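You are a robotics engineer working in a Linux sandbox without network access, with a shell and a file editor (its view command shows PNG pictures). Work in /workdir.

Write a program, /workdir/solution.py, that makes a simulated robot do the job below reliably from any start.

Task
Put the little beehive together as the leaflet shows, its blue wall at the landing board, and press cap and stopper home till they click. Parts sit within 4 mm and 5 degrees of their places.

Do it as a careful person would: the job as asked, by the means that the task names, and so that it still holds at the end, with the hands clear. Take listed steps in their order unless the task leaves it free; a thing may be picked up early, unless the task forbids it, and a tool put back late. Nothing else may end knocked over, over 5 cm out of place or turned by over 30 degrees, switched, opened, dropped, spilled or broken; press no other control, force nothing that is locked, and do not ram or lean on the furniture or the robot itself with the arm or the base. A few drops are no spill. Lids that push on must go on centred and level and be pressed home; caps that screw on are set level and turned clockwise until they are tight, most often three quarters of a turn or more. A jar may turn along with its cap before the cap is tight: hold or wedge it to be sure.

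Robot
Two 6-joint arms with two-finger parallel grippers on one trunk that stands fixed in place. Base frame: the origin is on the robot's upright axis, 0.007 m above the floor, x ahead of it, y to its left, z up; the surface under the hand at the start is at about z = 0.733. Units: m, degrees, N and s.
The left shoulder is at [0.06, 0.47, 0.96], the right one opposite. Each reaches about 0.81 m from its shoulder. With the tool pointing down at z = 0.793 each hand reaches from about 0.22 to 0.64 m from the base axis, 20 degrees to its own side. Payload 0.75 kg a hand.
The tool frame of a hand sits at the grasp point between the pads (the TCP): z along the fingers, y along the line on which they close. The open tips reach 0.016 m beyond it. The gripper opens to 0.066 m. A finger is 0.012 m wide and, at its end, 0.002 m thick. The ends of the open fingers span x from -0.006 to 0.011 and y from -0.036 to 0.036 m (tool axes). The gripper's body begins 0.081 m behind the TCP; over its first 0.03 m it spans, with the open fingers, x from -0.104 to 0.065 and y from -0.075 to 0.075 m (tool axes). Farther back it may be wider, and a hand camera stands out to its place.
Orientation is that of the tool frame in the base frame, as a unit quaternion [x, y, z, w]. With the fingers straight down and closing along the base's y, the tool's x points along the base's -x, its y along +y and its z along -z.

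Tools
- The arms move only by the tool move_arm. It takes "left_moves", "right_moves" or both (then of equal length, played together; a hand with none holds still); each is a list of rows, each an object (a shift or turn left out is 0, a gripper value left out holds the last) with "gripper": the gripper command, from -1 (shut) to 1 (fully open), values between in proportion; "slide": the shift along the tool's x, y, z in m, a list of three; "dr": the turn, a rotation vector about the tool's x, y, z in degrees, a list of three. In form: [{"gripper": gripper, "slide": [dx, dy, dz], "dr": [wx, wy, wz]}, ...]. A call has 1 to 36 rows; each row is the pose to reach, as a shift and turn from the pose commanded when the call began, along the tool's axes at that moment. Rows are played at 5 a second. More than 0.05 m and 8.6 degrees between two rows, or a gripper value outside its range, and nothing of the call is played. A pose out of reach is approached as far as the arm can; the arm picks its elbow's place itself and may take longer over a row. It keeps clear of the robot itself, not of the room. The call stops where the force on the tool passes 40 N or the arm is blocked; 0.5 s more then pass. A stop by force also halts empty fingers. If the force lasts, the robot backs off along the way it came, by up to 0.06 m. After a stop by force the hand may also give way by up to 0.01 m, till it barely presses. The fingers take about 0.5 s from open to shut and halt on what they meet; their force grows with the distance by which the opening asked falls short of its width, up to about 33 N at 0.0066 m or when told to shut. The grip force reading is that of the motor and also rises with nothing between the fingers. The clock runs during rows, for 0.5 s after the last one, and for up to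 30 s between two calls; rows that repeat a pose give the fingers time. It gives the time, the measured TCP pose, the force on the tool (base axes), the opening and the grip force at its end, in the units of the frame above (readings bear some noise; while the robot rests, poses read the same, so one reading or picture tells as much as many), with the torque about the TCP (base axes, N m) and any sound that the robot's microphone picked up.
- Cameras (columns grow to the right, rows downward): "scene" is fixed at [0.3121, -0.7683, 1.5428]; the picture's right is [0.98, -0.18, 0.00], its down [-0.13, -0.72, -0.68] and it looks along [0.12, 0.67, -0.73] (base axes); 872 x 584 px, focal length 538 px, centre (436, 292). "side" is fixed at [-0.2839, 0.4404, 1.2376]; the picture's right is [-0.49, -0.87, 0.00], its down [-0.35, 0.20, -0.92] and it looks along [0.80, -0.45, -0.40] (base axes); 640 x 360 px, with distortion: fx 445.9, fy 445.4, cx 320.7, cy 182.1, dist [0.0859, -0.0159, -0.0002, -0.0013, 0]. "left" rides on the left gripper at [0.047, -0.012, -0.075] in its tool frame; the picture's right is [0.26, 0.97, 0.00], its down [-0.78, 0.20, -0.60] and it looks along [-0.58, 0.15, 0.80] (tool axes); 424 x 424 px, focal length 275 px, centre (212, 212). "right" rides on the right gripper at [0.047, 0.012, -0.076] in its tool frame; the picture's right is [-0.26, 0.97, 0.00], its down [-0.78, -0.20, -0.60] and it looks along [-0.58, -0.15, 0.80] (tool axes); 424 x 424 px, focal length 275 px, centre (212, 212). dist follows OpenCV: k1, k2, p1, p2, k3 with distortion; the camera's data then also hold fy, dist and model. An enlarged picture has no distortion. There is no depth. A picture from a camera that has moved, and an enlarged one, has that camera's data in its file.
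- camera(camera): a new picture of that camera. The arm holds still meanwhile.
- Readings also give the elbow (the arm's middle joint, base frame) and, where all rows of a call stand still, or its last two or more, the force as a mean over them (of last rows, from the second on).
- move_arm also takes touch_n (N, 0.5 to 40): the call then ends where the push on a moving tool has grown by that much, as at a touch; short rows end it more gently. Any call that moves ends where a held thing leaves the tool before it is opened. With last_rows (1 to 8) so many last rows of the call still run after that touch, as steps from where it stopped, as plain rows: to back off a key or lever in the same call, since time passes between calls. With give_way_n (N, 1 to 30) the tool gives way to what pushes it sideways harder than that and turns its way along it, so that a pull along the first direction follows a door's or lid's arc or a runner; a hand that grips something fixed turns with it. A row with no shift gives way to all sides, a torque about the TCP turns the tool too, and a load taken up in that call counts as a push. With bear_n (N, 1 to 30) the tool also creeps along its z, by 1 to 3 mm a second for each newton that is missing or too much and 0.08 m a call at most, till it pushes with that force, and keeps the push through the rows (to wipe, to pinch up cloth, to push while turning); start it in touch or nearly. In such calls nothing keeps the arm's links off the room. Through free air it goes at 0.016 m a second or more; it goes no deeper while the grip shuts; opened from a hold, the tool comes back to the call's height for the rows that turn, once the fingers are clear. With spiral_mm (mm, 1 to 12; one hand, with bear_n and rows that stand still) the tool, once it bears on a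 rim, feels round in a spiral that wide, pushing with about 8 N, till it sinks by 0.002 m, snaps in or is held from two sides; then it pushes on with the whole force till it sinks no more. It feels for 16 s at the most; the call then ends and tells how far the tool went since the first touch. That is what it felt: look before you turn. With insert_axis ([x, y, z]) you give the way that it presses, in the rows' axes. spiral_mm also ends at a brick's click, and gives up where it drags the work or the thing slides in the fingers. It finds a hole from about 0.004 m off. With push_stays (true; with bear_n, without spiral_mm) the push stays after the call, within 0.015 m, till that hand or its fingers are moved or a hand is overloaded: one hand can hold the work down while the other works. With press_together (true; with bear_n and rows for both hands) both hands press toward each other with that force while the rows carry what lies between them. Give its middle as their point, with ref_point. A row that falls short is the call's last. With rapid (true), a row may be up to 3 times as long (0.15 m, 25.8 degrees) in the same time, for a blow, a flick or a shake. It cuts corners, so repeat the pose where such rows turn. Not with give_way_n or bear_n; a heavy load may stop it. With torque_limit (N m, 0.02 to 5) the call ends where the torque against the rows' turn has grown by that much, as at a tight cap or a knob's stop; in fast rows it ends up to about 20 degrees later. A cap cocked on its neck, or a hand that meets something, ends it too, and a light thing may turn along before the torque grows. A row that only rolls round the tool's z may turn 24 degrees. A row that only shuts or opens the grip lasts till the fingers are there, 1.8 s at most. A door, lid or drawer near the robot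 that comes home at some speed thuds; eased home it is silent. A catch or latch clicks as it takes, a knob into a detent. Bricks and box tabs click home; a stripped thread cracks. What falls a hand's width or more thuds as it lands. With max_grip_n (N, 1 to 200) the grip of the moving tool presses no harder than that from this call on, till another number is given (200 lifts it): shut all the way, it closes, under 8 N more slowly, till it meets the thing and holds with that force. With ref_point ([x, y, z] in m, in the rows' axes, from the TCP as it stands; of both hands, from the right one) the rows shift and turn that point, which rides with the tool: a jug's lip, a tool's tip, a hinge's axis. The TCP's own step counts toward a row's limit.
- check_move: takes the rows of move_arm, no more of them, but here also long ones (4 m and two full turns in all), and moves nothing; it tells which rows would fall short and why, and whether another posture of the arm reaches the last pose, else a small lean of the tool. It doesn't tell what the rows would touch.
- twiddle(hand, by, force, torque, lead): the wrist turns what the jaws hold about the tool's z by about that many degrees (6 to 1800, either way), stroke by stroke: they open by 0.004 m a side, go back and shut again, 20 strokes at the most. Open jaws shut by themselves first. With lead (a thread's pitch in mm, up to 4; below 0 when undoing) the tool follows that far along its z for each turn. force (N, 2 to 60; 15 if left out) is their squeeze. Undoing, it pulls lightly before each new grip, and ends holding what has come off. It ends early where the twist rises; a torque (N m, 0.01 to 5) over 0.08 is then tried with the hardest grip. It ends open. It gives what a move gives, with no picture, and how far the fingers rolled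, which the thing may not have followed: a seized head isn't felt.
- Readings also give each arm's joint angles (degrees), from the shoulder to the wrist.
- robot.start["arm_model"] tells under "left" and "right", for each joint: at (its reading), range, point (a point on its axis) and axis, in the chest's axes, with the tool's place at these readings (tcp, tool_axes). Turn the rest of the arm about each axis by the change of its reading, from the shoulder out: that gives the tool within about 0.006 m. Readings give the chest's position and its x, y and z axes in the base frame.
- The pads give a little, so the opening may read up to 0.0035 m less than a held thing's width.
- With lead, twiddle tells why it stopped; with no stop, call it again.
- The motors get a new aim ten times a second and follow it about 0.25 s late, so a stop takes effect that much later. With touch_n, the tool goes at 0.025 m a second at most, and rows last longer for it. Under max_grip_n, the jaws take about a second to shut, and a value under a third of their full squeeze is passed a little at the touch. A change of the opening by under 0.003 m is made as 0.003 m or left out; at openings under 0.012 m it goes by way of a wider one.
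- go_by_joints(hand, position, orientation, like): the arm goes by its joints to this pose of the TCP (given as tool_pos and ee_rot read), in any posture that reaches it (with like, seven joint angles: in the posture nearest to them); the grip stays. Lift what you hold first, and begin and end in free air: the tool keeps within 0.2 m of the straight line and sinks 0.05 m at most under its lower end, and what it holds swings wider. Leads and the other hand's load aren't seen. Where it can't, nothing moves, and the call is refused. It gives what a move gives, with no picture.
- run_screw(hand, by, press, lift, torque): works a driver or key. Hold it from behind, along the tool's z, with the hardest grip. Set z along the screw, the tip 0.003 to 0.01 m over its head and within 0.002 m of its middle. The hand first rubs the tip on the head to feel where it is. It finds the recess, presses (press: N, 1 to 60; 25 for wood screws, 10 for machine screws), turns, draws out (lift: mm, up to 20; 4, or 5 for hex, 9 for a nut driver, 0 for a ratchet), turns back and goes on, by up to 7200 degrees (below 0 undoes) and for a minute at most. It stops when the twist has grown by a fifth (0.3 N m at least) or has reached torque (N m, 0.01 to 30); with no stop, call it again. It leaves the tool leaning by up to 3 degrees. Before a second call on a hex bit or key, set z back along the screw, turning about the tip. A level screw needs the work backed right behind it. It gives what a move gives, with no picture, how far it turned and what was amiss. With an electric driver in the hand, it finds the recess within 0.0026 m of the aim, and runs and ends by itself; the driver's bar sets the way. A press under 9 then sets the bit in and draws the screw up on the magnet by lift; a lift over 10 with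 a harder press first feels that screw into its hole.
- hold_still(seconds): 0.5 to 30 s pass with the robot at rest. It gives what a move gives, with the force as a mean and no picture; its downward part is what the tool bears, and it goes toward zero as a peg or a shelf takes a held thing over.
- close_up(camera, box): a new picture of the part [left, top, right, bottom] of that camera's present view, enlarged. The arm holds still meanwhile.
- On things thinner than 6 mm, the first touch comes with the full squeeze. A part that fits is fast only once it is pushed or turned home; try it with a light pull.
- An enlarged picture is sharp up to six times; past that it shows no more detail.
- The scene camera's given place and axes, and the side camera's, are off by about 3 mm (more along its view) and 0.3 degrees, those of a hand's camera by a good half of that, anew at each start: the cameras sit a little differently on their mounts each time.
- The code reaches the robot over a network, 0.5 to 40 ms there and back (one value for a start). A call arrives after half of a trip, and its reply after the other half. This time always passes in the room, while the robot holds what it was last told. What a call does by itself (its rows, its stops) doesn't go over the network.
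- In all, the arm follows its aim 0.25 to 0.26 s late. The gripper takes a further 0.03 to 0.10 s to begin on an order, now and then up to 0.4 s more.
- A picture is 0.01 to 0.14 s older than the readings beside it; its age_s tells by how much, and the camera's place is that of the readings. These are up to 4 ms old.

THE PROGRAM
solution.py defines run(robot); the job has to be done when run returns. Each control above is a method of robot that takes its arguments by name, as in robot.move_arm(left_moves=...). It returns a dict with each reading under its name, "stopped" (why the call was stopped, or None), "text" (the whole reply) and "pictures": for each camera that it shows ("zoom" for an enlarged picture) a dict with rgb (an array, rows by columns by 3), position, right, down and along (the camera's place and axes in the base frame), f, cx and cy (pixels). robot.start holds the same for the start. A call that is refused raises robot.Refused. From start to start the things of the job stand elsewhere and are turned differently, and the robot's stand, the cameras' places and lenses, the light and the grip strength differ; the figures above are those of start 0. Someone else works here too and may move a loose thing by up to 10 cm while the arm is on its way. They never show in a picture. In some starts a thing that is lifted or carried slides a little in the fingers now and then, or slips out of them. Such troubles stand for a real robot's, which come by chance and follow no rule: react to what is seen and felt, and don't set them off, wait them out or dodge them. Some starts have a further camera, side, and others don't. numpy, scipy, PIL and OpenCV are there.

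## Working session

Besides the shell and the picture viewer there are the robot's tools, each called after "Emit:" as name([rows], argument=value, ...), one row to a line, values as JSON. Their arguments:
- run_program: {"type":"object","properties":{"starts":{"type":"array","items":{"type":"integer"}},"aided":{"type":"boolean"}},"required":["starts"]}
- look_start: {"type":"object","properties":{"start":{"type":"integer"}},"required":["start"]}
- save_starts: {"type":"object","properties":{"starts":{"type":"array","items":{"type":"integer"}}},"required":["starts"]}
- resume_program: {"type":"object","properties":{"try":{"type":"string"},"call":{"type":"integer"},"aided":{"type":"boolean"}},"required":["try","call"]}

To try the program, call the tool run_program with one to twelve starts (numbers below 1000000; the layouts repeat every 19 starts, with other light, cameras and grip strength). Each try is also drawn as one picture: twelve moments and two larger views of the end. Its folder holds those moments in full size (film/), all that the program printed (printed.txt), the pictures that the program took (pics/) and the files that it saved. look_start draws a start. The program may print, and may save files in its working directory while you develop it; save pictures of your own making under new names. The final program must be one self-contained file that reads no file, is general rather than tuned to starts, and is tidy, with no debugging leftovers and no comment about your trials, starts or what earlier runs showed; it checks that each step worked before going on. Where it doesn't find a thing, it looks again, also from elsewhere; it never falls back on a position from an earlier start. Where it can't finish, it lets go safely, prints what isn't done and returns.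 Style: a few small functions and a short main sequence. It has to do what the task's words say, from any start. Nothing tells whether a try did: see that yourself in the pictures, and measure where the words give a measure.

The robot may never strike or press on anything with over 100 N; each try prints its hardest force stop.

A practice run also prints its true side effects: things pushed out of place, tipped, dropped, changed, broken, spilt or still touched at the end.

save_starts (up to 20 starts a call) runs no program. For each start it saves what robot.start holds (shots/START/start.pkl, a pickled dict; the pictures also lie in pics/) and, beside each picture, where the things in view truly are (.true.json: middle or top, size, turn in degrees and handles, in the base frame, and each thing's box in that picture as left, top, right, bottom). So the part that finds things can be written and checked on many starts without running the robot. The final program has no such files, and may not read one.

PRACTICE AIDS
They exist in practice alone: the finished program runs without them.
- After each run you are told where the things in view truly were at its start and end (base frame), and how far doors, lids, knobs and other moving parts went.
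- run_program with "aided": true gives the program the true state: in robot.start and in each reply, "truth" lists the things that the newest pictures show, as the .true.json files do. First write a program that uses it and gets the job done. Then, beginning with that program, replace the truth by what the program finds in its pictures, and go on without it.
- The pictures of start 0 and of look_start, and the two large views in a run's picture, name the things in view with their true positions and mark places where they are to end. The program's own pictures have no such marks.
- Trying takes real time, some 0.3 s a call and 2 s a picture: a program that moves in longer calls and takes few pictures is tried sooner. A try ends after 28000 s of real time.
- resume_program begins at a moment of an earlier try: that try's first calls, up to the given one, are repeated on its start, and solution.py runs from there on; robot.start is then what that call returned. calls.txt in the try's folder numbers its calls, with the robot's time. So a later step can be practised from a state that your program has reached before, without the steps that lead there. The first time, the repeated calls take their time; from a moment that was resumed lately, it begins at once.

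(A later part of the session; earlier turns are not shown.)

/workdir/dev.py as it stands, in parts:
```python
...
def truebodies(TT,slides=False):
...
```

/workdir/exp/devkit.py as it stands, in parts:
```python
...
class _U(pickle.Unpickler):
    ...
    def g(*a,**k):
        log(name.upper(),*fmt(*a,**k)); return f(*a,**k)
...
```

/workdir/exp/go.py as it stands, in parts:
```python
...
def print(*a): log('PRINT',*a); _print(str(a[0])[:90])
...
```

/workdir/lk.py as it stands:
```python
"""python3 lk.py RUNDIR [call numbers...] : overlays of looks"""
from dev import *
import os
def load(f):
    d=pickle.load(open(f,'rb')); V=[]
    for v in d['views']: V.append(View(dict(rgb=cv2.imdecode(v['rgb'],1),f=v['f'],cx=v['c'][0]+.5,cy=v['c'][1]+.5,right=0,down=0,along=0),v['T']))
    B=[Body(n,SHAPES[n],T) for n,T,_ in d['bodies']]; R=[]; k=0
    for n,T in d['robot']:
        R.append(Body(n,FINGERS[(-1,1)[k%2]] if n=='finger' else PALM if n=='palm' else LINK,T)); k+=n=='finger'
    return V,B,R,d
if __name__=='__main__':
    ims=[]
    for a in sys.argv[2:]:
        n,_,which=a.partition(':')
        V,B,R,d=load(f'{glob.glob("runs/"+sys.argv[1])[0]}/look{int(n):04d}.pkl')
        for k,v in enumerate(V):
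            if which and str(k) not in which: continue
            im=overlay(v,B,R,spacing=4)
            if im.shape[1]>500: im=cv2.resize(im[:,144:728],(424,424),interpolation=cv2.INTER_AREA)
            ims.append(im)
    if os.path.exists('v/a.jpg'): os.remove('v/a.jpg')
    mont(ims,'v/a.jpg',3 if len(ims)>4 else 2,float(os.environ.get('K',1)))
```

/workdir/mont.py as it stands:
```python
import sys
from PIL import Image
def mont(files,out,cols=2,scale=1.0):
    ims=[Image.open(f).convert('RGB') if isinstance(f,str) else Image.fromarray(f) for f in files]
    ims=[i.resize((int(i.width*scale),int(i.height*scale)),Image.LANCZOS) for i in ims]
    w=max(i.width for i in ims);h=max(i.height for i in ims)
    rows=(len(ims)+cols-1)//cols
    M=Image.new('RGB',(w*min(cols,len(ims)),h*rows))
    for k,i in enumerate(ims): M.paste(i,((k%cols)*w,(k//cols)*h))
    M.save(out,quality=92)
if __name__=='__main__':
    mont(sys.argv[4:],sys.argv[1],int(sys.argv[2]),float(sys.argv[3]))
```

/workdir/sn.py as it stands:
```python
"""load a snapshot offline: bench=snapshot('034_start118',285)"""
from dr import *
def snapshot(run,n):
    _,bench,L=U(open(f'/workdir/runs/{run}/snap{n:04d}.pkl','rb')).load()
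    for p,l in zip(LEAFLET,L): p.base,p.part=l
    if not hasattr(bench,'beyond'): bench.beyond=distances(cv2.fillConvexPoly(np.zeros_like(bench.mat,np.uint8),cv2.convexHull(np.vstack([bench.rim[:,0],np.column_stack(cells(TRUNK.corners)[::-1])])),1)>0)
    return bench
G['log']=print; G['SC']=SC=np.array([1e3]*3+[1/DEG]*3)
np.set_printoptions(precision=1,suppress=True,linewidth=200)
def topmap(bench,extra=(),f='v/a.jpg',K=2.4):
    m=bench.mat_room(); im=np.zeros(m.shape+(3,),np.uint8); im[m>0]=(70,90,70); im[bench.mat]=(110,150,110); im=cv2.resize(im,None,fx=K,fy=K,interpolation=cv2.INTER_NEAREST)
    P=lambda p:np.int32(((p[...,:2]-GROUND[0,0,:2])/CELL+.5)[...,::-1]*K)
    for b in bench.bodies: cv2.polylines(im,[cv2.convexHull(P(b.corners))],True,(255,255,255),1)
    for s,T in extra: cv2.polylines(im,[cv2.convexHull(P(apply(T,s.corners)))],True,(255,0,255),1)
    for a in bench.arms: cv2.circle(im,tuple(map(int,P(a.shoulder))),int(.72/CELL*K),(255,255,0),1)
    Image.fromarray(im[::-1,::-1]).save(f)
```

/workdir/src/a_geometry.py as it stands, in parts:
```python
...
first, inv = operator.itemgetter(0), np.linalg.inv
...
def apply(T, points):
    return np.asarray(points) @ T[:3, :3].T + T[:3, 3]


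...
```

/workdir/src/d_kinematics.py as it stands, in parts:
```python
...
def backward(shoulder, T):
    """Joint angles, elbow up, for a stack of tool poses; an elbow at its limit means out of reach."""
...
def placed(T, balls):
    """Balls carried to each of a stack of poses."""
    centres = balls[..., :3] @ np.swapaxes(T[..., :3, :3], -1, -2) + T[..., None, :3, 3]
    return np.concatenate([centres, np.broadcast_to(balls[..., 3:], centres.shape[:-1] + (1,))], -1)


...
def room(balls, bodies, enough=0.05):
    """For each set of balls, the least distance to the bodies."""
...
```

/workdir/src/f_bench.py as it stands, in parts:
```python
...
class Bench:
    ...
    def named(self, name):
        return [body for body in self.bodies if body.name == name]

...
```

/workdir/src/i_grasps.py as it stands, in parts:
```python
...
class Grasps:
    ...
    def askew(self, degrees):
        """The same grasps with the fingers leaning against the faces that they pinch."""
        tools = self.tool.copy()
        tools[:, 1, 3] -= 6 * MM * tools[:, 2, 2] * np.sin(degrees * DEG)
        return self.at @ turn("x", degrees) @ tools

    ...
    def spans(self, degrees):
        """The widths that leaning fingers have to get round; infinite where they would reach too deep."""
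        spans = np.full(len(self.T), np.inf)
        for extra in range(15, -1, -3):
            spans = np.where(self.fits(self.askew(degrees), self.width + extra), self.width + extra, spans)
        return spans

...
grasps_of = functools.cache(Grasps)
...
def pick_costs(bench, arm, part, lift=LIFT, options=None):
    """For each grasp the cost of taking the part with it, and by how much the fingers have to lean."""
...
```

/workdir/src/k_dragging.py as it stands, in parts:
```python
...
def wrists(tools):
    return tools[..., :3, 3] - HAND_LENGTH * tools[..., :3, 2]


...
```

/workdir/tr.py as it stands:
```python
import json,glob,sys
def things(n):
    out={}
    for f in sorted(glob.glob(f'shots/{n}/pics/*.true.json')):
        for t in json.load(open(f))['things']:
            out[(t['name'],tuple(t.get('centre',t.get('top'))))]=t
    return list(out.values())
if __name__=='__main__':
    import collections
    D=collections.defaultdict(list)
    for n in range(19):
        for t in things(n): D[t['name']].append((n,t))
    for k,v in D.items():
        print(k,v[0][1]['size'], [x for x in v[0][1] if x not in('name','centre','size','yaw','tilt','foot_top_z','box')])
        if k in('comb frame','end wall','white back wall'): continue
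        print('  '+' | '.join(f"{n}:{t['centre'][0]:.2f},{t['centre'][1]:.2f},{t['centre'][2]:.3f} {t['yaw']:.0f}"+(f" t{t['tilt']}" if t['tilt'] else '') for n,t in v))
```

```bash
cd /workdir && grep -E "look wall|find wall|pulled" runs/036_start129/log.txt | sed -n 1,32p | cut -c1-170; python3 lk.py 036_start129 430 303:012 294:012 2>&1 | tail -1; ls runs/036_start129/look02[89]*
```

```text
[7 16] find wall rack scene False 0.42 [686.  112.7 756. ] -120 tilt 0 cpu 0.9
[48 71] find wall rack right True 0.41 [684.6 111.7 758.4] -120 tilt 0 cpu 1.8
[218 272]    pulled [15.   4.9  0.1] gap 27.7 lead 5.0 short (-3+5j)
[227 284]    pulled [10.5  6.5  0.6] gap 27.7 lead 8.123095048214678 short (5+1j)
[236 295]    pulled [8.2 5.5 0.1] gap 28.099999999999998 lead 4.9752937598639555 short (4-2j)
[269 340]    pulled [-12.5   4.3   5.3] gap 10.399999999999999 lead 5.0 short (6+13j)
[274 344] look wall rack 0.48/275 moved [-2.   1.2  0.1  0.   0.  -6.6] left [ 1.   0.2 -0.4  0.  -0.   0.1] 4 views all 0.51 cpu 1.4
[276 347] look wall rack 0.55/281 moved [-0.1 -0.1 -0.   0.   0.  -0. ] 2 views all 0.53 cpu 0.3
[277 352]    pulled [-14.5   2.7   5.9] gap 10.399999999999999 lead 16.207361610403403 short (-0+7j)
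[282 356] look wall rack 0.45/330 moved [ 18.6  25.   -0.1   0.    0.  -20.8] 4 views all 0.52 cpu 0.9
[285 359] look wall rack 0.50/408 moved [-0.1 -0.   0.   0.   0.  -0. ] 3 views all 0.54 cpu 0.5
[286 364]    pulled [-12.2  -2.3   5.1] gap 10.1 lead 20.31061305258591 short (4+12j)
[291 367] look wall rack 0.50/333 moved [ -7.9  32.1   0.    0.    0.  -18.3] left [ 0.3 -0.6 -0.   0.1  0.   0. ] 4 views all 0.52 cpu 1.0
[294 370] look wall rack 0.54/374 moved [-0.1  0.  -0.   0.   0.  -0. ] 3 views all 0.55 cpu 0.7
[295 377]    pulled [17.6 -6.4  0.5] gap 9.0 lead 25.0 short (12-3j)
[300 382] look wall rack 0.15/340 moved [-24.   85.9   0.2   0.    0.   -7.6] 4 views all 0.36 cpu 2.1
[303 388] look wall rack 0.14/305 moved [-0.8 -0.5 -0.2  0.   0.   0. ] 3 views all 0.35 cpu 1.6
[306 393] look wall rack 0.15/310 moved [-0.2 -0.3 -0.1  0.   0.  -0.1] 3 views all 0.35 cpu 1.8
[316 410] look wall rack 0.12/245 moved [3.2 0.  0.1 0.  0.  0.7] 2 views all 0.33 cpu 1.4
[319 414] find wall rack scene False 0.09 [697.3 221.5 755.1] -173 tilt 0 cpu 0.9
[322 418] find wall rack scene False 0.10 [697.9 220.3 755.6] -174 tilt 0 cpu 1.1
[328 425] find wall rack left False 0.08 [695.3 220.8 755.7] -173 tilt 0 cpu 1.5
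[332 435] find wall rack left False 0.07 [694.5 220.1 756.1] -173 tilt 0 cpu 2.6
[335 444] find wall rack left False 0.07 [694.4 220.  755.6] -173 tilt 0 cpu 1.0
[341 455] find wall rack right False 0.07 [694.3 219.9 755.9] -172 tilt 0 cpu 2.2
[346 461] find wall rack right False 0.07 [694.4 220.  756.2] -172 tilt 0 cpu 2.3
[349 467] find wall rack right False 0.09 [694.8 220.1 755.7] -173 tilt 0 cpu 1.6
[355 477] find wall rack left False 0.08 [695.4 217.8 755.1] -174 tilt 0 cpu 2.4
[359 484] find wall rack left False 0.08 [694.4 216.3 755.4] -174 tilt 0 cpu 2.6
[363 492] find wall rack left False 0.09 [693.6 217.5 755.3] -173 tilt 0 cpu 2.5
[372 501] find wall rack scene False 0.10 [698.5 221.1 755.1] -174 tilt 0 cpu 1.0
[377 508] find wall rack left False 0.08 [694.6 217.3 755.4] -173 tilt 0 cpu 1.6
FileNotFoundError: [Errno 2] No such file or directory: 'runs/036_start129/look0430.pkl'
runs/036_start129/look0282.pkl
runs/036_start129/look0285.pkl
runs/036_start129/look0291.pkl
runs/036_start129/look0294.pkl
```

```bash
cd /workdir && cat lk.py | head -30; python3 lk.py 036_start129 550 306:012 294:012 2>&1 | tail -1; sed -n 1,215p src/h_finding.py
```

```text
"""python3 lk.py RUNDIR [call numbers...] : overlays of looks"""
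from dev import *
import os
def load(f):
    d=pickle.load(open(f,'rb')); V=[]
    for v in d['views']: V.append(View(dict(rgb=cv2.imdecode(v['rgb'],1),f=v['f'],cx=v['c'][0]+.5,cy=v['c'][1]+.5,right=0,down=0,along=0),v['T']))
    B=[Body(n,SHAPES[n],T) for n,T,_ in d['bodies']]; R=[]; k=0
    for n,T in d['robot']:
        R.append(Body(n,FINGERS[(-1,1)[k%2]] if n=='finger' else PALM if n=='palm' else LINK,T)); k+=n=='finger'
    return V,B,R,d
if __name__=='__main__':
    ims=[]
    for a in sys.argv[2:]:
        n,_,which=a.partition(':')
        V,B,R,d=load(f'{glob.glob("runs/"+sys.argv[1])[0]}/look{int(n):04d}.pkl')
        for k,v in enumerate(V):
            if which and str(k) not in which: continue
            im=overlay(v,B,R,spacing=4)
            if im.shape[1]>500: im=cv2.resize(im[:,144:728],(424,424),interpolation=cv2.INTER_AREA)
            ims.append(im)
    if os.path.exists('v/a.jpg'): os.remove('v/a.jpg')
    mont(ims,'v/a.jpg',3 if len(ims)>4 else 2,float(os.environ.get('K',1)))
FileNotFoundError: [Errno 2] No such file or directory: 'runs/036_start129/look0550.pkl'
# ---------------------------------------------------------------- finding things

LIKELY, CERTAIN = 0.13, 0.24  # how well edges and colours must agree with a thing
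QUARTER_TURNS = Rotation.create_group("O").as_matrix()


def lying(shape):
    """The attitudes in which a shape can rest on a table, each with its middle over the origin."""
    hull, found = Solid(shape.corners / MM, "mat"), []
    for *normal, distance in hull.planes:
        T = pose((0, 0, -distance), Rotation.align_vectors([-UP], [normal])[0].as_matrix())
        T = pose(-apply(T, shape.middle) * [1, 1, 0]) @ T
        corners = apply(T, hull.corners)
        foot = cv2.convexHull(np.float32(corners[corners[:, 2] < 0.05 * MM, :2] / MM))
        steadiness = cv2.pointPolygonTest(foot, (0, 0), True) * MM / apply(T, shape.middle)[2]
        found.append((steadiness, T))
    kept = []
    for steadiness, T in sorted(found, key=lambda item: -item[0]):
        if steadiness > 0.03 and all(T[2, :3] @ other[2, :3] < 0.6 for other in kept):
            kept.append(T)
    return kept


def merged(bodies):
    """One shape for a group of bodies, in the frame of the first."""
    return Shape([Solid(apply(inv(bodies[0].T) @ body.T, solid.corners) / MM, solid.paint)
                  for body in bodies for solid in body.shape.solids])


def unexplained(view, pixels, known):
    """The paints at a grid of pixels, and which of them show a known body or lie beyond the picture."""
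    paints = view.paints(pixels)
    _, owner, paint, _ = trace(view, pixels.reshape(-1, 2), known)
    fits = paints.reshape(len(paint), -1)[np.arange(len(paint)), paint] > 0.2
    return paints, (fits & (owner >= 0)).reshape(pixels.shape[:2]) | ~view.shows(pixels)


def guesses(view, shape, attitudes, level, known, count=5):
    """Poses on the table at which the colours in a view suit the shape, with their scores."""
    height = level + np.mean([apply(T, shape.middle)[2] for T in attitudes])
    pitch = min(shape.radius / 4, 12 * MM)
    ground = np.moveaxis(np.mgrid[0.15:1.0:pitch, -0.95:0.95:pitch, height:height + 1:2][..., 0], 0, -1)
    pixels, depth = view.project(ground)
    paints, taken = unexplained(view, pixels, known)
    paints[taken] = 0
    sizes = np.zeros(len(PAINTS))
    for solid, (_, half) in zip(shape.solids, shape.blocks):
        sizes[PAINTS.index(solid.paint)] += np.sort(half)[1:].prod()
    blur = lambda image, k: cv2.GaussianBlur(image, (0, 0), k * shape.radius / pitch)
    presence = np.exp(np.log(blur(paints, 0.4) + 0.01) @ sizes / sizes.sum()) * np.minimum(blur(paints[..., 0], 1), 0.25)
    found = []
    for _ in range(count):
        cell = np.unravel_index(presence.argmax(), presence.shape)
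        if presence[cell] < 0.005:
            break
        presence[np.linalg.norm(ground - ground[cell], axis=2) < shape.radius * 0.9] = 0
        lattice = pixels[cell] + np.mgrid[-24:25, -24:25].T * view.f * shape.radius / depth[cell] / 13
        patch, taken = unexplained(view, lattice, known)
        patch[..., 0] = 0.6 * patch[..., 0] + 0.4 * (1 - patch[..., sizes.argmax()])
        patch[taken] = [0.7] + [0.25] * (len(PAINTS) - 1)
        for attitude, yaw in itertools.product(attitudes, range(0, 360, 15 if shape.radius > 0.03 else 90)):
            T = pose((*ground[cell][:2], level)) @ turn("z", yaw) @ attitude
            _, owner, paint, _ = trace(view, lattice[9:-9, 9:-9].reshape(-1, 2), [Body("guess", shape, T)])
            inside, paint = np.float32(owner == 0).reshape(31, 31), paint.reshape(31, 31)
            ring = cv2.dilate(inside, np.ones((5, 5))) - inside
            weight = inside / (inside.sum() + 1) * 0.6 + ring / (ring.sum() + 1) * 0.4
            scores = sum(cv2.matchTemplate(patch[..., k], weight * (paint == k), cv2.TM_CCORR) for k in np.unique(paint))
            ray = view.rays(lattice[15:, 15:][np.unravel_index(scores.argmax(), scores.shape)])
            spot = view.T[:3, 3] + ray * (height - view.T[2, 3]) / ray[2]
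            found.append((scores.max(), pose(spot - ground[cell]) @ T))
    return found


@functools.cache
def skin(shape):
    """Points spread over the outside of a shape, with their outward directions scaled by area, and their paints."""
    rows = []
    for R in QUARTER_TURNS[np.unique(QUARTER_TURNS[:, :, 2].round(), axis=0, return_index=True)[1]]:
        half = np.abs((shape.high - shape.middle) @ R[:, :2])
        pixels = np.array(list(itertools.product(*(np.linspace(-h, h, 2 * int(9 * h / shape.radius) + 3)[1::2] for h in half))))
        view = View(dict(zip(("right", "down", "along"), R.T), position=shape.middle - 5 * R[:, 2], rgb=np.eye(3)[None], f=5, cx=0.5, cy=0.5))
        depth, owner, paint, _ = trace(view, pixels, [Body("model", shape, np.eye(4))])
        outward = np.tile(-R[:, 2] * half.prod() / len(pixels), (len(pixels), 1))
        rows.append(np.c_[view.T[:3, 3] + view.rays(pixels) * depth[:, None], outward, paint][owner == 0])
    points, outward, paint = np.split(np.float32(np.vstack(rows)), (3, 6), 1)
    outward /= np.sqrt(0.1 + (paint == paint.T).mean(1, keepdims=True))  # small features count for more
    return points, 4 * outward / np.abs(outward).sum(), np.int32(paint[:, 0])


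def centred(shape, middles, rotations):
    """Poses that put a shape's middle at these points."""
    poses = np.tile(np.eye(4), (len(middles), 1, 1))
    poses[:, :3, :3], poses[:, :3, 3] = rotations, middles - rotations @ shape.middle
    return poses


class Tumble:
    """What the colours in some views tell about a part that may have come to rest in any attitude."""

    def __init__(self, bench, views, body):
        self.bench, self.body, self.maps = bench, body, []
        for view in views:
            pixels = np.mgrid[:view.size[0]:3, :view.size[1]:3].T
            paints, flat = np.log(view.paints(pixels) + 0.06).reshape(-1, len(PAINTS)), pixels.reshape(-1, 2)
            depth, owner, paint, _ = trace(view, flat, [bench.table, *bench.bodies])
            known = paints[np.arange(len(paint)), paint]
            known[(owner <= 0) & (bench.mat_room()[cells(view.T[:3, 3] + view.rays(flat) * depth[:, None])] < 0)] /= 8
            self.maps.append((view, depth, paints - known[:, None]))

    def sightings(self, points):
        """For each view: whether nothing known hides the points, their pixels, and by how much each paint suits a pixel better."""
        for view, depths, gains in self.maps:
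            pixels, depth = view.project(points)
            index = np.int32(np.clip(pixels + 1, 0, view.size - 1) / 3) @ [1, (view.size[0] + 2) // 3]
            yield view, view.shows(pixels) & (depth < depths[index] + 4 * MM), index, gains

    def score(self, poses):
        """How much the part explains in each pose, less what it sinks into things or hangs in the air."""
        points, outward, paint = skin(self.body.shape)
        balls, faces = placed(poses, np.pad(points, ((0, 0), (0, 1)))), outward @ np.swapaxes(poses[:, :3, :3], 1, 2)
        racks = [body for body in self.bench.bodies if body.name in STANDS[1:]]
        gap, pocket = room(balls, self.bench.obstacles(*racks)) / MM, room(balls, racks) / MM
        total = -0.06 * np.maximum(-np.minimum(gap + 2, pocket + 14), 0) - 0.02 * np.maximum(np.minimum(gap, pocket) - 4, 0)
        total -= 2 * np.linalg.norm(balls[:, :, :2].mean(1) - self.body.middle[:2], axis=1)
        for view, seen, index, gains in self.sightings(balls[..., :3]):
            area = np.maximum(faces @ unit(view.T[:3, 3] - balls[:, 0, :3])[..., None], 0)[..., 0]
            total += (area * seen * gains[index, paint]).sum(1) / len(self.maps)
        return total

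    def guesses(self, count=5):
        """The best poses that random steps lead to from where the part's colours show."""
        shape, random = self.body.shape, self.bench.random
        places = random.uniform((0.15, -0.9, 0), (0.9, 0.9, 0.17), (300000, 3)) + self.bench.table.T[:3, 3]
        hints = sum(seen * gains[:, np.setdiff1d(skin(shape)[2], 0)].max(1)[index] for _, seen, index, gains in self.sightings(places))
        places = places[np.argsort(3 * np.linalg.norm((places - self.body.middle)[:, :2], axis=1) - hints)[:300]]
        places = np.vstack([places, places * UP + (self.body.middle + random.normal(0, 0.02, places.shape)) * [1, 1, 0]])
        poses = centred(shape, np.repeat(places, 3, 0), Rotation.random(1800, random).as_matrix())
        for reach, kept in zip(np.geomspace(0.7, 0.08, 16), np.geomspace(500, 40, 16)):
            tries = 3600 // len(poses)
            old = np.repeat(poses, tries, 0)
            steps = random.normal(size=(len(old), 6)) * reach * (np.arange(len(old)) % tries / tries)[:, None]
            new = centred(shape, old[:, :3] @ np.r_[shape.middle, 1] + steps[:, :3] * shape.radius / 2,
                          Rotation.from_rotvec(steps[:, 3:]).as_matrix() @ old[:, :3, :3])
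            scores = self.score(new).reshape(-1, tries)
            poses = new[np.arange(len(poses)) * tries + scores.argmax(1)][np.argsort(-scores.max(1))[:int(kept)]]
        found = []
        for T, corners in zip(poses, placed(poses, np.pad(around(shape.corners, 0), ((0, 0), (0, 1))))):
            if all(np.linalg.norm(corners[:, None] - other, axis=2).min(1).max() > 0.25 * shape.radius for _, other in found):
                found.append((T, corners))
        return [T for T, _ in found[:count]]


def lookalikes(shape, same):
    """The quarter and half turns after which a shape is the very same, or else those after which it fills about the same space."""
    size = shape.high - shape.low
    pivot = pose(np.where(size > size.min(), shape.middle, shape.centre))
    turns = [pivot @ pose(rotation=R) @ inv(pivot) for R in QUARTER_TURNS if np.allclose(np.abs(R) @ size, size, 0.3)]
    change = lambda T: np.linalg.norm(apply(T, shape.corners)[:, None] - shape.corners, axis=2).min(1).max()
    return [T for T in turns if (change(T) < 0.5 * MM) == same]


def agreement(view, bodies, others):
    """How well the colours agree where the bodies should show, and the share of them that shows."""
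    corners = view.project(np.vstack([body.corners for body in bodies]))[0]
    lattice = corners.min(0) + np.mgrid[0:1:32j, 0:1:32j].T * np.ptp(corners, axis=0)
    pixels = lattice.reshape(-1, 2)
    depth, owner, paint, _ = trace(view, pixels, bodies)
    shown = (owner >= 0) & (owner < len(bodies)) & view.shows(pixels) & (depth < trace(view, pixels, others)[0] + 2 * MM)
    fits = view.paints(lattice).reshape(len(pixels), -1)[shown, paint[shown]]
    return np.minimum(fits * 3, 1).sum() / (shown.sum() + 3), min(shown.mean() / 0.55, 1)


def attitudes_of(name, fallen):
    """How a thing may stand, lie or lean when it is laid out, or when it may have fallen."""
    shape = SHAPES[name]
    if "slide" in name:
        return [*lying(shape)[:4 if fallen else 2], shift(z=19) @ turn("x", 53) @ pose(-shape.middle)]
    return lying(shape) if fallen and name not in STANDS else [pose(-shape.middle * [1, 1, 0])]


def free_slots(bench, name):
    """The empty seats in racks, holder and hive that a part of this kind may be in, each with what it belongs to."""
    slots = [(rack, seat) for rack, stock in (*STOCK.items(), *SLOTS.items()) for kind, seat in stock if kind == name]
    slots += [("floor", seat) for place in LEAFLET if place.name == name and place.base for seat in place.seats[:1]]
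    return [(base, seat) for rack, seat in slots for base in bench.named(rack)
            if all(apart(other.T, base.T @ seat)[0] > 15 for other in bench.named(name))]


class Search:
    """The search for a group of bodies, with the wide and the enlarged pictures that it has used so far."""

    def __init__(self, bench, group, fallen):
        self.bench, self.group, self.body, self.shape = bench, group, group[0], merged(group)
        self.attitudes, self.last = attitudes_of(self.body.name, fallen), [self.body.T] * fallen
        self.merit, self.views, self.zooms = 0.0, [], []

    def pictures_of(self, trial, owner):
        """The enlarged pictures, from different outlooks, that show the bodies best."""
        middle, view = apply(trial[0].T, self.shape.middle), self.views[-1]
        near = {wide: zoom for spot, wide, zoom in self.zooms if np.linalg.norm(spot - middle) < 0.5 * self.shape.radius}
        worth = lambda picture: np.prod(agreement(picture, trial, self.bench.bodies))
        if view not in near and worth(view) > 0.08:
            near[view] = self.bench.shoot(owner, around(middle, 0.85 * self.shape.radius / MM))
            self.zooms.append((middle, view, near[view]))
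        return sorted(near.values(), key=worth)[-3:]

    def trial(self, T, owner, tilt=0):
        """Fits the bodies from a guessed pose; gives how well they then agree, their pose and how much of them was seen."""
        trial, known = [Body(body.name, body.shape, T @ inv(self.body.T) @ body.T) for body in self.group], self.bench.bodies
        tilt = tilt or 4 * (T[2, 2] < 0.999 or "slide" in self.body.name)
        play = Play(trial, spread((7, 7, 3 if tilt or len(self.views) == 1 else 1), (tilt, tilt, 6)), apply(T, self.shape.middle))
        if T is not self.body.T and tilt < 5:
            fit(self.views[-1:], trial, [play], known, (12, 9), 3)
        zooms = self.pictures_of(trial, owner)
        if not zooms:
```

```bash
cd /workdir && python3 lk.py 036_start129 306:012 294:012 2>&1 | tail -1; sed -n 95,215p src/c_vision.py
```

```text
    far, owner, paint, normal = [a.reshape(4, len(points), *a.shape[1:])
                                 for a in trace(view, beside, [*bodies, *others])]
    seen = (far[:2].max(0) > depth - 0.7 * MM) & (owner[:2] == index).any(0)
    differ = ((paint[2] != paint[3]) | ((normal[2] * normal[3]).sum(1) < 0.9)
              | (np.abs(far[0] - far[1]) > 8 * MM))
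    keep = seen & differ & (paint != PAINTS.index("robot")).all(0) & (owner[2:] == index).any(0)
    return points[keep], pixels[keep], across[keep], index[keep], paint[2:, keep], (owner[2:] == index)[:, keep]


def likeness(tone, paint):
    """How well colours agree with a paint, from 0 to 1."""
    return np.exp(-0.5 * (((tone[..., 1:] - HUES[paint, 1:3]) / HUES[paint, 4:]) ** 2).sum(-1))


def edge_peaks(view, pixels, across, paint, own, reach, count=5):
    """The likeliest edges along each normal, as offsets in pixels and weights."""
    steps = np.arange(-reach - 3, reach + 4)
    line = pixels[:, None] + steps[:, None] * across[:, None]
    along = across[:, None, ::-1] * [1, -1]
    profile = sum(view.sample(line + k * along) for k in (-3, -1.5, 0, 1.5, 3)) / 5
    slope = np.linalg.norm((profile[:, 2:] - profile[:, :-2]) * np.float32([1, 1.5, 1]), axis=2)
    before, here, after = slope[:, 1:-3], slope[:, 2:-2], slope[:, 3:-1]
    weight = here ** 2 / (here ** 2 + 0.05 ** 2) * (0.6 + 0.4 * here / (here + 0.2))
    weight *= (here >= before) & (here > after)
    for side, tone in enumerate((profile[:, :-6], profile[:, 6:])):
        least = np.where(own[side], 0.05, 0.4)[:, None]
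        weight *= least + (1 - least) * np.sqrt(likeness(tone, paint[side][:, None]))
    place = steps[3:-3] + np.clip(0.5 * (after - before) / (np.abs(2 * here - before - after) + 1e-6), -0.5, 0.5)
    best = np.argsort(-weight, axis=1)[:, :count]
    return np.take_along_axis(place, best, 1), np.take_along_axis(weight, best, 1)


# ---------------------------------------------------------------- fitting solids to pictures

def spread(mm, degrees, frame=None):
    """Independent shifts and turns along the axes of a frame, as the columns of a matrix."""
    sizes = np.r_[np.broadcast_to(mm, 3) * MM, np.broadcast_to(degrees, 3) * DEG]
    return (np.kron(np.eye(2), np.eye(3) if frame is None else frame[:3, :3]) * sizes)[:, sizes > 0]


class Play:
    """How far a group of bodies and views may together lie from where they are thought to be."""

    def __init__(self, members, basis, pivot=None):
        self.members, self.basis = members, basis
        self.pivot = members[0].T[:3, 3].copy() if pivot is None else pivot
        self.amount, self.doubt = np.zeros(basis.shape[1]), basis @ basis.T

    def set(self, amount):
        M = motion(self.basis @ amount, self.pivot) @ inv(motion(self.basis @ self.amount, self.pivot))
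        self.amount = amount
        for member in self.members:
            member.T = M @ member.T


def edge_evidence(view, bodies, plays, others, limit, spacing):
    """For each visible edge point: how the plays move it, the edges found near it and its blur."""
    points, pixels, across, index, paint, own = visible_edges(view, bodies, others, spacing)
    scale = view.f / view.project(points)[1]
    lean = ((pixels - view.centre) * across).sum(1) / view.f
    gain = (across @ view.T[:3, :2].T - np.outer(lean, view.T[:3, 2])) * scale[:, None]
    columns = []
    for play in plays:
        sign = np.array([b in play.members for b in bodies], float)[index] - (view in play.members)
        columns.append(np.c_[gain, np.cross(points - play.pivot, gain)] @ play.basis * sign[:, None])
    J = np.hstack(columns)
    if not len(J):
        return J, np.zeros((0, 5)), np.zeros((0, 5)), scale, scale, index
    reach = int(np.clip(2.5 * np.percentile(np.linalg.norm(J, axis=1), 85), 4, limit))
    place, weight = edge_peaks(view, pixels, across, paint, own, reach)
    return J, place, weight, np.hypot(0.6, 0.25 * MM * scale), np.full(len(J), reach), index


def best_amounts(J, place, weight, blur, reach, current, draws):
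    """Searches the plays' amounts that lay the edge points on found edges."""
    n, trust = J.shape[1], min(0.3, 60 / len(J))
    J, place, weight = J.astype(np.float32), place.astype(np.float32), weight.astype(np.float32)

    def pull(steps, width):
        miss = ((steps.astype(np.float32) @ J.T)[:, None] - place.T) / width.astype(np.float32)
        return weight.T * np.exp(-0.5 * np.minimum(miss * miss, 40))

    def merit(steps, width):
        return trust * np.log(0.1 + pull(steps, width).max(1)).sum(1) - 0.5 * ((current + steps) ** 2).sum(1)

    steps = np.zeros((1, n))
    if draws:
        size = min(1.0, np.median(reach / (np.linalg.norm(J, axis=1) + 1e-6)) / 2)
        trials = np.random.default_rng(0).normal(size=(draws, n)) * size
        steps = np.vstack([steps, trials[np.argsort(-merit(trials, np.maximum(blur, reach / 7)))[:draws // 16]]])
    for part in (5, 7, 10, 14, 20, 30, 60, 60):
        width = np.maximum(blur, reach / part)
        share = pull(steps, width)
        share /= (share.sum(1, keepdims=True) + 0.1) * np.float32(width ** 2 / trust)
        stiffness = (J.T * share.sum(1)[:, None]) @ J + np.eye(n)
        steps = np.linalg.solve(stiffness, ((share * place.T).sum(1) @ J - current)[..., None])[..., 0]
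    k = np.argmax(merit(steps, 1.5 * blur))
    return current + steps[k], inv(stiffness[k]), pull(steps[k:k + 1], 1.5 * blur)[0].max(0)


def fit(views, bodies, plays, others=(), limits=(36, 12, 5), spacing=7):
    """Moves the plays till the bodies' edges lie on those in the views.

    Gives, for each body, the share of its edge points that the pictures bear out, and their number.
    """
    support = {body: (0.0, 0) for body in bodies}
    for limit in limits:
        found = [edge_evidence(view, bodies, plays, others, limit, spacing) for view in views]
        *evidence, index = [np.concatenate(column) for column in zip(*found)]
        if len(index) < 8:
            break
        current = np.concatenate([play.amount for play in plays])
        amounts, doubt, borne = best_amounts(*evidence, current, 6 * limit if limit > 8 else 0)
        for play in plays:
            n = len(play.amount)
            play.set(amounts[:n])
            play.doubt = play.basis @ doubt[:n, :n] @ play.basis.T
            amounts, doubt = amounts[n:], doubt[n:, n:]
        support = {b: (borne[index == k].sum() / max((index == k).sum(), 1), (index == k).sum())
                   for k, b in enumerate(bodies)}
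    return support
```

View /workdir/v/a.jpg

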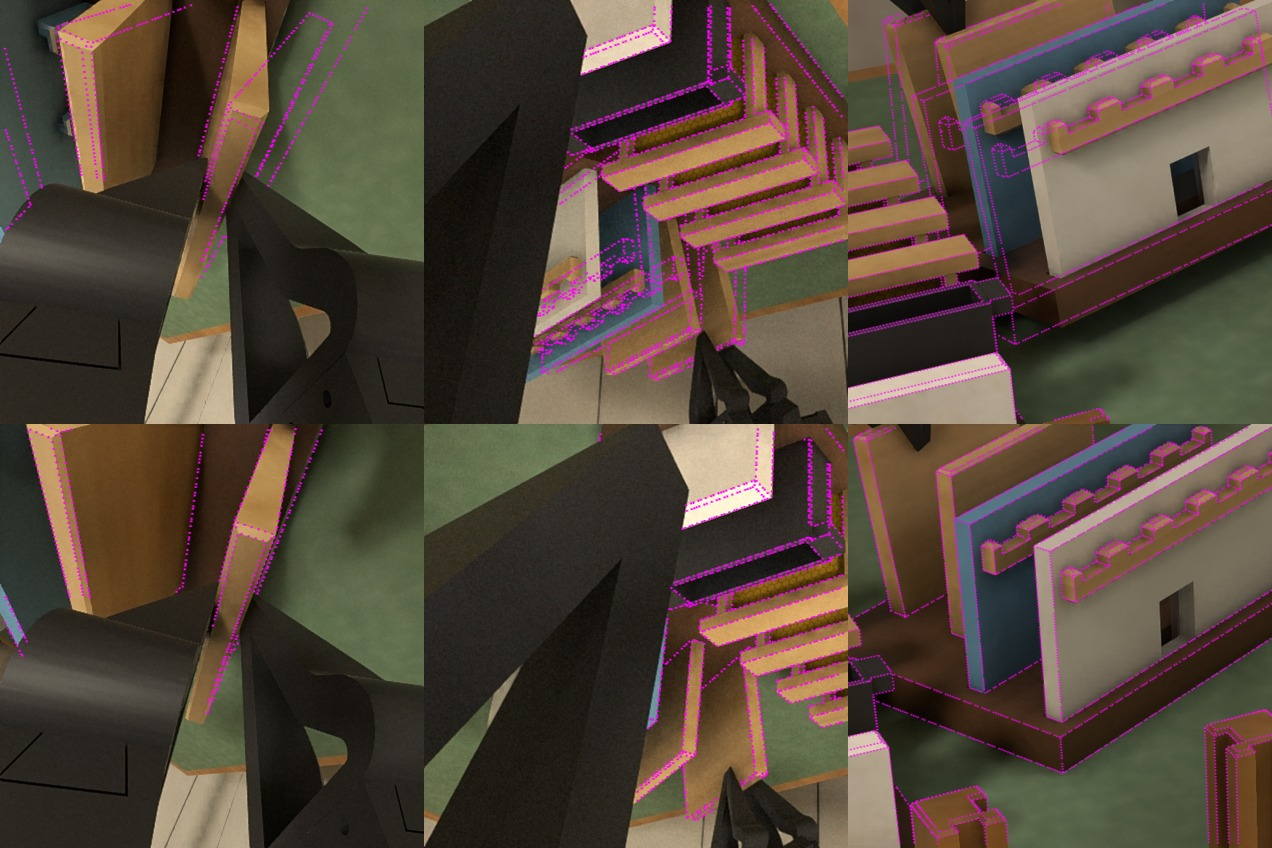

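```bash
cd /workdir && ./lq 036_start132 311 372 | cut -c1-200; ls runs/036_start132/look03[2-6]* | tr '\n' ' ' | sed 's/runs.036_start132.look//g'; python3 lk.py 036_start132 334:02 343:02 353:02 2>&1 | tail -1
```

```text
[311 461] DRAGGED [12.5 -4.1 -0.2 0. 0. -3. ]
[311 464] drag plan wall rack merit 13.0 from 157.0 [-87.5 -55.5 39. ] 10 of 11 try 1 21436 []
[311 464] PINCH left end wall lean 8
[327 484] pulled [-12.9 11.7 6.6] gap 10.6 lead 5.0 short (-12-14j)
[335 498] pulled [15.2 -8.1 -0.4] gap 9.2 lead 18.4 short (3-9j)
[344 515] pulled [-1.4 1.4 1.4] gap 9.0 lead 20.8 short (-11+29j)
[345 515] move_arm ['left hand out of reach, approached as far as the arm can: row 1 (row 1: joint 2 at its end (1 is at the shoulder); short by 0.011
[349 519] look wall rack 0.12/179 moved [-16.4 -40.9 -0.3 0. 0. 26.2] 4 views all 0.34
[352 522] look wall rack 0.12/222 moved [-2.1 -2.1 0.3 0. 0. -0.9] left [ 0.3 0.2 -0.5 -0. 0.1 0. ] 3 views all 0.27
[364 535] DRAGGED [0.7 0.1 0.6 0. 0. 4.2]
[366 541] PINCH left white wall lean 0
0320.pkl 0332.pkl 0334.pkl 0340.pkl 0343.pkl 0349.pkl 0352.pkl 0355.pkl 0361.pkl 0364.pkl 0366.pkl FileNotFoundError: [Errno 2] No such file or directory: 'runs/036_start132/look0353.pkl'
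```

```bash
cd /workdir && grep -E "^\[(31[1-9]|3[2-6][0-9]) " runs/036_start132/log.txt | grep -E "look|PINCH" | cut -c1-200; python3 lk.py 036_start132 334:02 343:02 355:02 2>&1 | tail -1
```

```text
[311 461] look wall rack 0.40/325 moved [ 0.3 -0.2  0.3  0.   0.   0.1] 2 views all 0.41 cpu 0.4
[311 464] PINCH left end wall lean 8 at [-40.    0.6  90.1] z [ 0.7  0.1 -0.7] y [0.  1.  0.1] 13.0 q [-26.1  56.9  50.5 -39.2  35.8  78.9]
[316 473] look end wall 0.47/482 moved [ 0.2 -0.6 -0.8 -0.2 -0.  -0.4] 3 views all 0.44 cpu 0.6
[320 476] look end wall 0.47/500 moved [-0.3 -0.2  0.   0.   0.  -0. ] 3 views all 0.44 cpu 0.4
[332 489] look wall rack 0.40/273 moved [-3.9  0.8  0.   0.   0.   2. ] 4 views all 0.44 cpu 1.2
[334 492] look wall rack 0.39/293 moved [-0.2  0.1  0.1  0.   0.   0.1] 2 views all 0.43 cpu 0.3
[340 503] look wall rack 0.27/191 moved [-56.9  -0.3   0.2   0.    0.   16.4] 4 views all 0.38 cpu 1.7
[343 508] look wall rack 0.27/248 moved [-2.1 -0.8  0.6  0.   0.   0.4] left [ 0.7  0.7 -1.  -0.   0.2  0.1] 3 views all 0.33 cpu 0.7
[349 519] look wall rack 0.12/179 moved [-16.4 -40.9  -0.3   0.    0.   26.2] 4 views all 0.34 cpu 1.5
[352 522] look wall rack 0.12/222 moved [-2.1 -2.1  0.3  0.   0.  -0.9] left [ 0.3  0.2 -0.5 -0.   0.1  0. ] 3 views all 0.27 cpu 0.8
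[355 526] look wall rack 0.38/221 moved [-4.  -4.9 -0.1  0.   0.  -5.4] 3 views all 0.33 cpu 0.9
[361 532] look wall rack 0.26/205 moved [ 0.7  0.5 -0.4  0.   0.  -0.2] left [-0.3 -0.5  0.1 -0.1 -0.  -0.1] 4 views all 0.39 cpu 1.4
[364 535] look wall rack 0.27/248 moved [-0.1 -0.  -0.   0.   0.   0. ] 3 views all 0.36 cpu 0.9
[366 541] look white wall 0.59/126 moved [ 2.4 -0.  -3.6 -0.9  0.8  0.1] 2 views all 0.36 cpu 0.5
[366 541] PINCH left white wall lean 0 at [-35.   0.  95.] z [ 0.7  0.  -0.7] y [0. 1. 0.] 10.0 q [-30.   61.   40.   -5.2  35.2   7.2]
```

View /workdir/v/a.jpg

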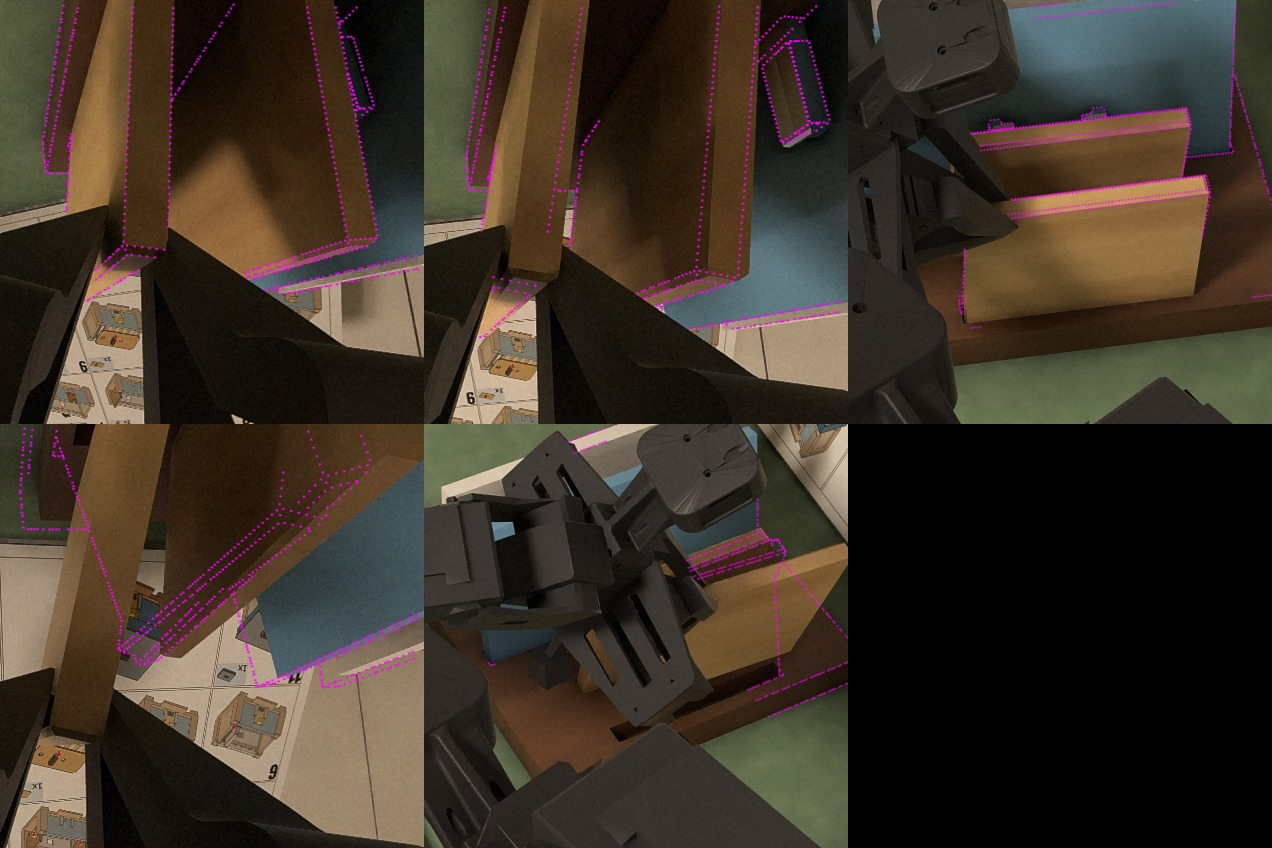

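```bash
cd /workdir && export OMP_NUM_THREADS=1 OPENBLAS_NUM_THREADS=1 && cat > /tmp/t.py <<'EOF'
from dev import *
S=np.array([[.06,.47],[.06,-.47]])
for l in range(19):
    o=[]
    for n in range(l,95,19):
        B=truebodies(things(n),True); g=lambda k:[b for b in B if b.name==k]
        try:
            d=lambda b,xs:min(np.linalg.norm(apply(b.T,(x,0,0))[:2]-s) for s in S for x in xs)
            wr,fr=g('wall rack')[0],g('frame rack')[0]
            gap=room(placed(wr.T,wr.shape.balls),[fr],.3)
            o.append('%3d w%.2f e%.2f g%3.0f r%.2f'%(n,d(g('white wall')[0],(-.07,.07)),min(d(b,(-.04,.04)) for b in g('end wall')),gap*1e3,d(g('roof')[0],(0,))))
        except IndexError: o.append('%3d ?'%n+' '*21)
    print(' | '.join(o))
EOF
PYTHONPATH=$PYTHONPATH:/workdir python3 /tmp/t.py; grep -n "FILL 16" runs/036_start134/log.txt | head -2;  ./ev 036_start131 3 | cut -c1-180
```

```text
  0 w0.58 e0.47 g 61 r0.64 |  19 w0.58 e0.47 g 61 r0.64 |  38 w0.58 e0.47 g 61 r0.64 |  57 w0.58 e0.47 g 61 r0.64 |  76 w0.58 e0.47 g 61 r0.64
  1 w0.55 e0.42 g 85 r0.71 |  20 w0.60 e0.46 g 84 r0.77 |  39 w0.56 e0.42 g 84 r0.72 |  58 w0.55 e0.42 g 85 r0.71 |  77 w0.82 e0.68 g 85 r0.33
  2 w0.73 e0.63 g 69 r0.51 |  21 w0.73 e0.63 g 69 r0.51 |  40 w0.73 e0.63 g 69 r0.51 |  59 w0.73 e0.63 g 69 r0.51 |  78 w0.73 e0.63 g 69 r0.51
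  3 w0.69 e0.57 g 27 r0.47 |  22 w0.63 e0.50 g 27 r0.44 |  41 w0.69 e0.57 g 27 r0.47 |  60 w0.69 e0.57 g 27 r0.47 |  79 w0.69 e0.57 g 27 r0.47
  4 w0.56 e0.47 g 45 r0.53 |  23 w0.61 e0.51 g 45 r0.58 |  42 w0.61 e0.51 g 45 r0.58 |  61 w0.56 e0.47 g 45 r0.53 |  80 w0.56 e0.47 g 45 r0.53
  5 w0.76 e0.62 g 50 r0.52 |  24 w0.76 e0.62 g 50 r0.52 |  43 w0.71 e0.57 g 50 r0.47 |  62 w0.76 e0.62 g 50 r0.52 |  81 w0.76 e0.62 g 50 r0.52
  6 w0.75 e0.61 g 51 r0.45 |  25 w0.75 e0.61 g 51 r0.45 |  44 w0.75 e0.61 g 51 r0.45 |  63 w0.75 e0.61 g 51 r0.45 |  82 w0.75 e0.61 g 51 r0.45
  7 w0.62 e0.52 g 23 r0.61 |  26 w0.62 e0.52 g 23 r0.61 |  45 w0.49 e0.38 g 24 r0.52 |  64 w0.62 e0.52 g 23 r0.61 |  83 w0.62 e0.52 g 23 r0.61
  8 w0.69 e0.57 g 82 r0.60 |  27 w0.69 e0.57 g 82 r0.60 |  46 w0.69 e0.57 g 82 r0.60 |  65 w0.69 e0.57 g 82 r0.60 |  84 w0.64 e0.52 g 82 r0.55
  9 w0.72 e0.62 g 53 r0.44 |  28 w0.72 e0.62 g 53 r0.44 |  47 w0.73 e0.60 g 53 r0.45 |  66 w0.72 e0.62 g 53 r0.44 |  85 w0.72 e0.62 g 53 r0.44
 10 w0.70 e0.58 g 15 r0.56 |  29 w0.70 e0.58 g 15 r0.56 |  48 w0.70 e0.58 g 15 r0.56 |  67 w0.70 e0.58 g 15 r0.56 |  86 w0.70 e0.58 g 15 r0.56
 11 w0.83 e0.70 g 29 r0.36 |  30 w0.83 e0.70 g 29 r0.36 |  49 w0.51 e0.41 g 29 r0.59 |  68 w0.83 e0.70 g 29 r0.36 |  87 w0.83 e0.70 g 29 r0.36
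 12 w0.64 e0.55 g 30 r0.54 |  31 w0.70 e0.62 g 30 r0.59 |  50 w0.70 e0.62 g 30 r0.59 |  69 w0.64 e0.55 g 30 r0.54 |  88 w0.64 e0.55 g 30 r0.54
 13 w0.57 e0.46 g 36 r0.58 |  32 w0.59 e0.49 g 36 r0.59 |  51 w0.57 e0.46 g 36 r0.58 |  70 w0.59 e0.49 g 36 r0.59 |  89 w0.57 e0.46 g 36 r0.58
 14 w0.77 e0.65 g 25 r0.66 |  33 w0.55 e0.43 g 26 r0.47 |  52 w0.77 e0.65 g 25 r0.66 |  71 w0.77 e0.65 g 25 r0.66 |  90 w0.77 e0.65 g 25 r0.66
 15 w0.79 e0.65 g 25 r0.51 |  34 w0.79 e0.65 g 25 r0.51 |  53 w0.73 e0.61 g 25 r0.45 |  72 w0.73 e0.61 g 25 r0.45 |  91 w0.73 e0.61 g 25 r0.45
 16 w0.67 e0.56 g 25 r0.54 |  35 w0.67 e0.56 g 25 r0.54 |  54 w0.57 e0.47 g 25 r0.44 |  73 w0.67 e0.56 g 25 r0.54 |  92 w0.57 e0.47 g 25 r0.44
 17 w0.61 e0.48 g 46 r0.63 |  36 w0.59 e0.46 g 45 r0.57 |  55 w0.65 e0.52 g 46 r0.62 |  74 w0.65 e0.52 g 46 r0.62 |  93 w0.65 e0.52 g 46 r0.62
 18 w0.60 e0.51 g 49 r0.71 |  37 w0.85 e0.71 g 49 r0.34 |  56 w0.54 e0.44 g 49 r0.65 |  75 w0.54 e0.44 g 49 r0.65 |  94 w0.54 e0.44 g 49 r0.65
464:[1168 1361] SNAP FILL 16 roof call 1168 clock 823.5
474:[1198 1391] SNAP FILL 16 roof call 1198 clock 860.9
[141] look green slide 0.53/614 moved [-0. 0. 0.1 0. -0. -0.1] 4 views all 0.49
[141] settle right 0 calls miss 0.67 [ 0.4 -0.5 -2.4 -0.1 0.3 -0.2]
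[145] settle right 3 calls miss 2.60 [-1.1 -0.5 -3.7 -0.2 0.3 0. ]
[147] PRINT the fingers missed the green slide
--
[972] look frame rack 0.44/317 moved [-0.2 0.1 0. 0. 0. -0.1] 4 views all 0.36
[974] look frame 0.38/272 moved [ 0.9 1.1 -13. 0.7 -0.2 0. ] 2 views all 0.38
[977] look frame 0.40/170 moved [-0.6 -1.6 0.4 -0.3 0.3 1.6] 3 views all 0.36
[977] PRINT the frame has shifted in the fingers
--
[1065] look holder 0.20/368 moved [-0.1 -0. -0.1 0. 0. 0.1] 2 views all 0.41
[1070] look frame 0.48/695 moved [ 0.3 0.1 0.2 -0. -0.1 0.1] 4 views all 0.41
[1072] look holder 0.18/363 moved [0.3 0. 0.4 0. 0. 0.2] 2 views all 0.40
[1072] PRINT the holder is not where it was
```

```bash
cd /workdir && export OMP_NUM_THREADS=1 OPENBLAS_NUM_THREADS=1 && sed -n 464,474p runs/036_start134/log.txt | cut -c1-170; cat > /tmp/t.py <<'EOF'
from sn import *
bench=snapshot('036_start134',1168)
roof=bench.named('roof')[0]
for a in bench.arms:
    c,l=pick_costs(bench,a,roof,0); print(a.side,c.min(),l[c.argmin()], np.linalg.norm((roof.middle-a.shoulder)[:2]), (inv(roof.T)@np.r_[a.shoulder,1])*1e3)
    g=grasps_of('roof')
    for d in (-45,-40,-35,-30,30,35,40,45):
        k=np.isfinite(g.spans(d)); T=roof.T@g.askew(d)[k]; q=backward(a.shoulder,T)
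        print('  ',d,k.sum(),k.any() and np.linalg.norm(wrists(T)-a.shoulder,axis=1).min().round(3))
topmap(bench)
EOF
PYTHONPATH=$PYTHONPATH:/workdir python3 /tmp/t.py; cp v/a.jpg v/b.jpg; python3 lk.py 036_start131 1072 141:13
```

```text
[1168 1361] SNAP FILL 16 roof call 1168 clock 823.5
[1169 1363] TOUCH_TOP roof [ 0.4  0.6 -0.7]
[1176 1370] look roof 0.54/619 moved [0.4 0.9 0.3 0.  0.  0.1] right [-0.1 -1.1 -1.  -0.2  0.  -0. ] 5 views all 0.45 cpu 0.4
[1178 1371] settle right 2 calls miss 1.12 [-1.   1.2 -0.6  0.1  0.1 -0.1]
[1185 1378] look roof 0.54/499 moved [-0.9 -0.5  0.5  0.   0.  -0. ] right [-1.1 -0.6 -1.5 -0.1  0.2 -0.1] 4 views all 0.44 cpu 0.8
[1188 1380] look roof 0.51/546 moved [ 0.1 -0.1 -0.1  0.   0.  -0. ] 3 views all 0.46 cpu 0.3
[1191 1382] look roof 0.51/546 moved [ 0.  -0.1 -0.1  0.   0.  -0. ] 3 views all 0.46 cpu 0.3
[1191 1382] PRINT the roof is out of reach
[1191 1382] RECOVER
[1198 1391] look floor 0.37/565 moved [ 0.5 -0.2  0.   0.   0.  -0.4] 4 views all 0.44 cpu 0.8
[1198 1391] SNAP FILL 16 roof call 1198 clock 860.9
left inf 0.0 0.8022681680492667 [ 663.8  450.5  213.3 1000. ]
   -45 0 False
   -40 0 False
   -35 0 False
   -30 0 False
   30 0 False
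   35 0 False
   40 0 False
   45 0 False
right inf 0.0 0.7174344598782164 [-259.3  668.9  211.9 1000. ]
   -45 0 False
   -40 0 False
   -35 0 False
   -30 0 False
   30 0 False
   35 0 False
   40 0 False
   45 0 False
```

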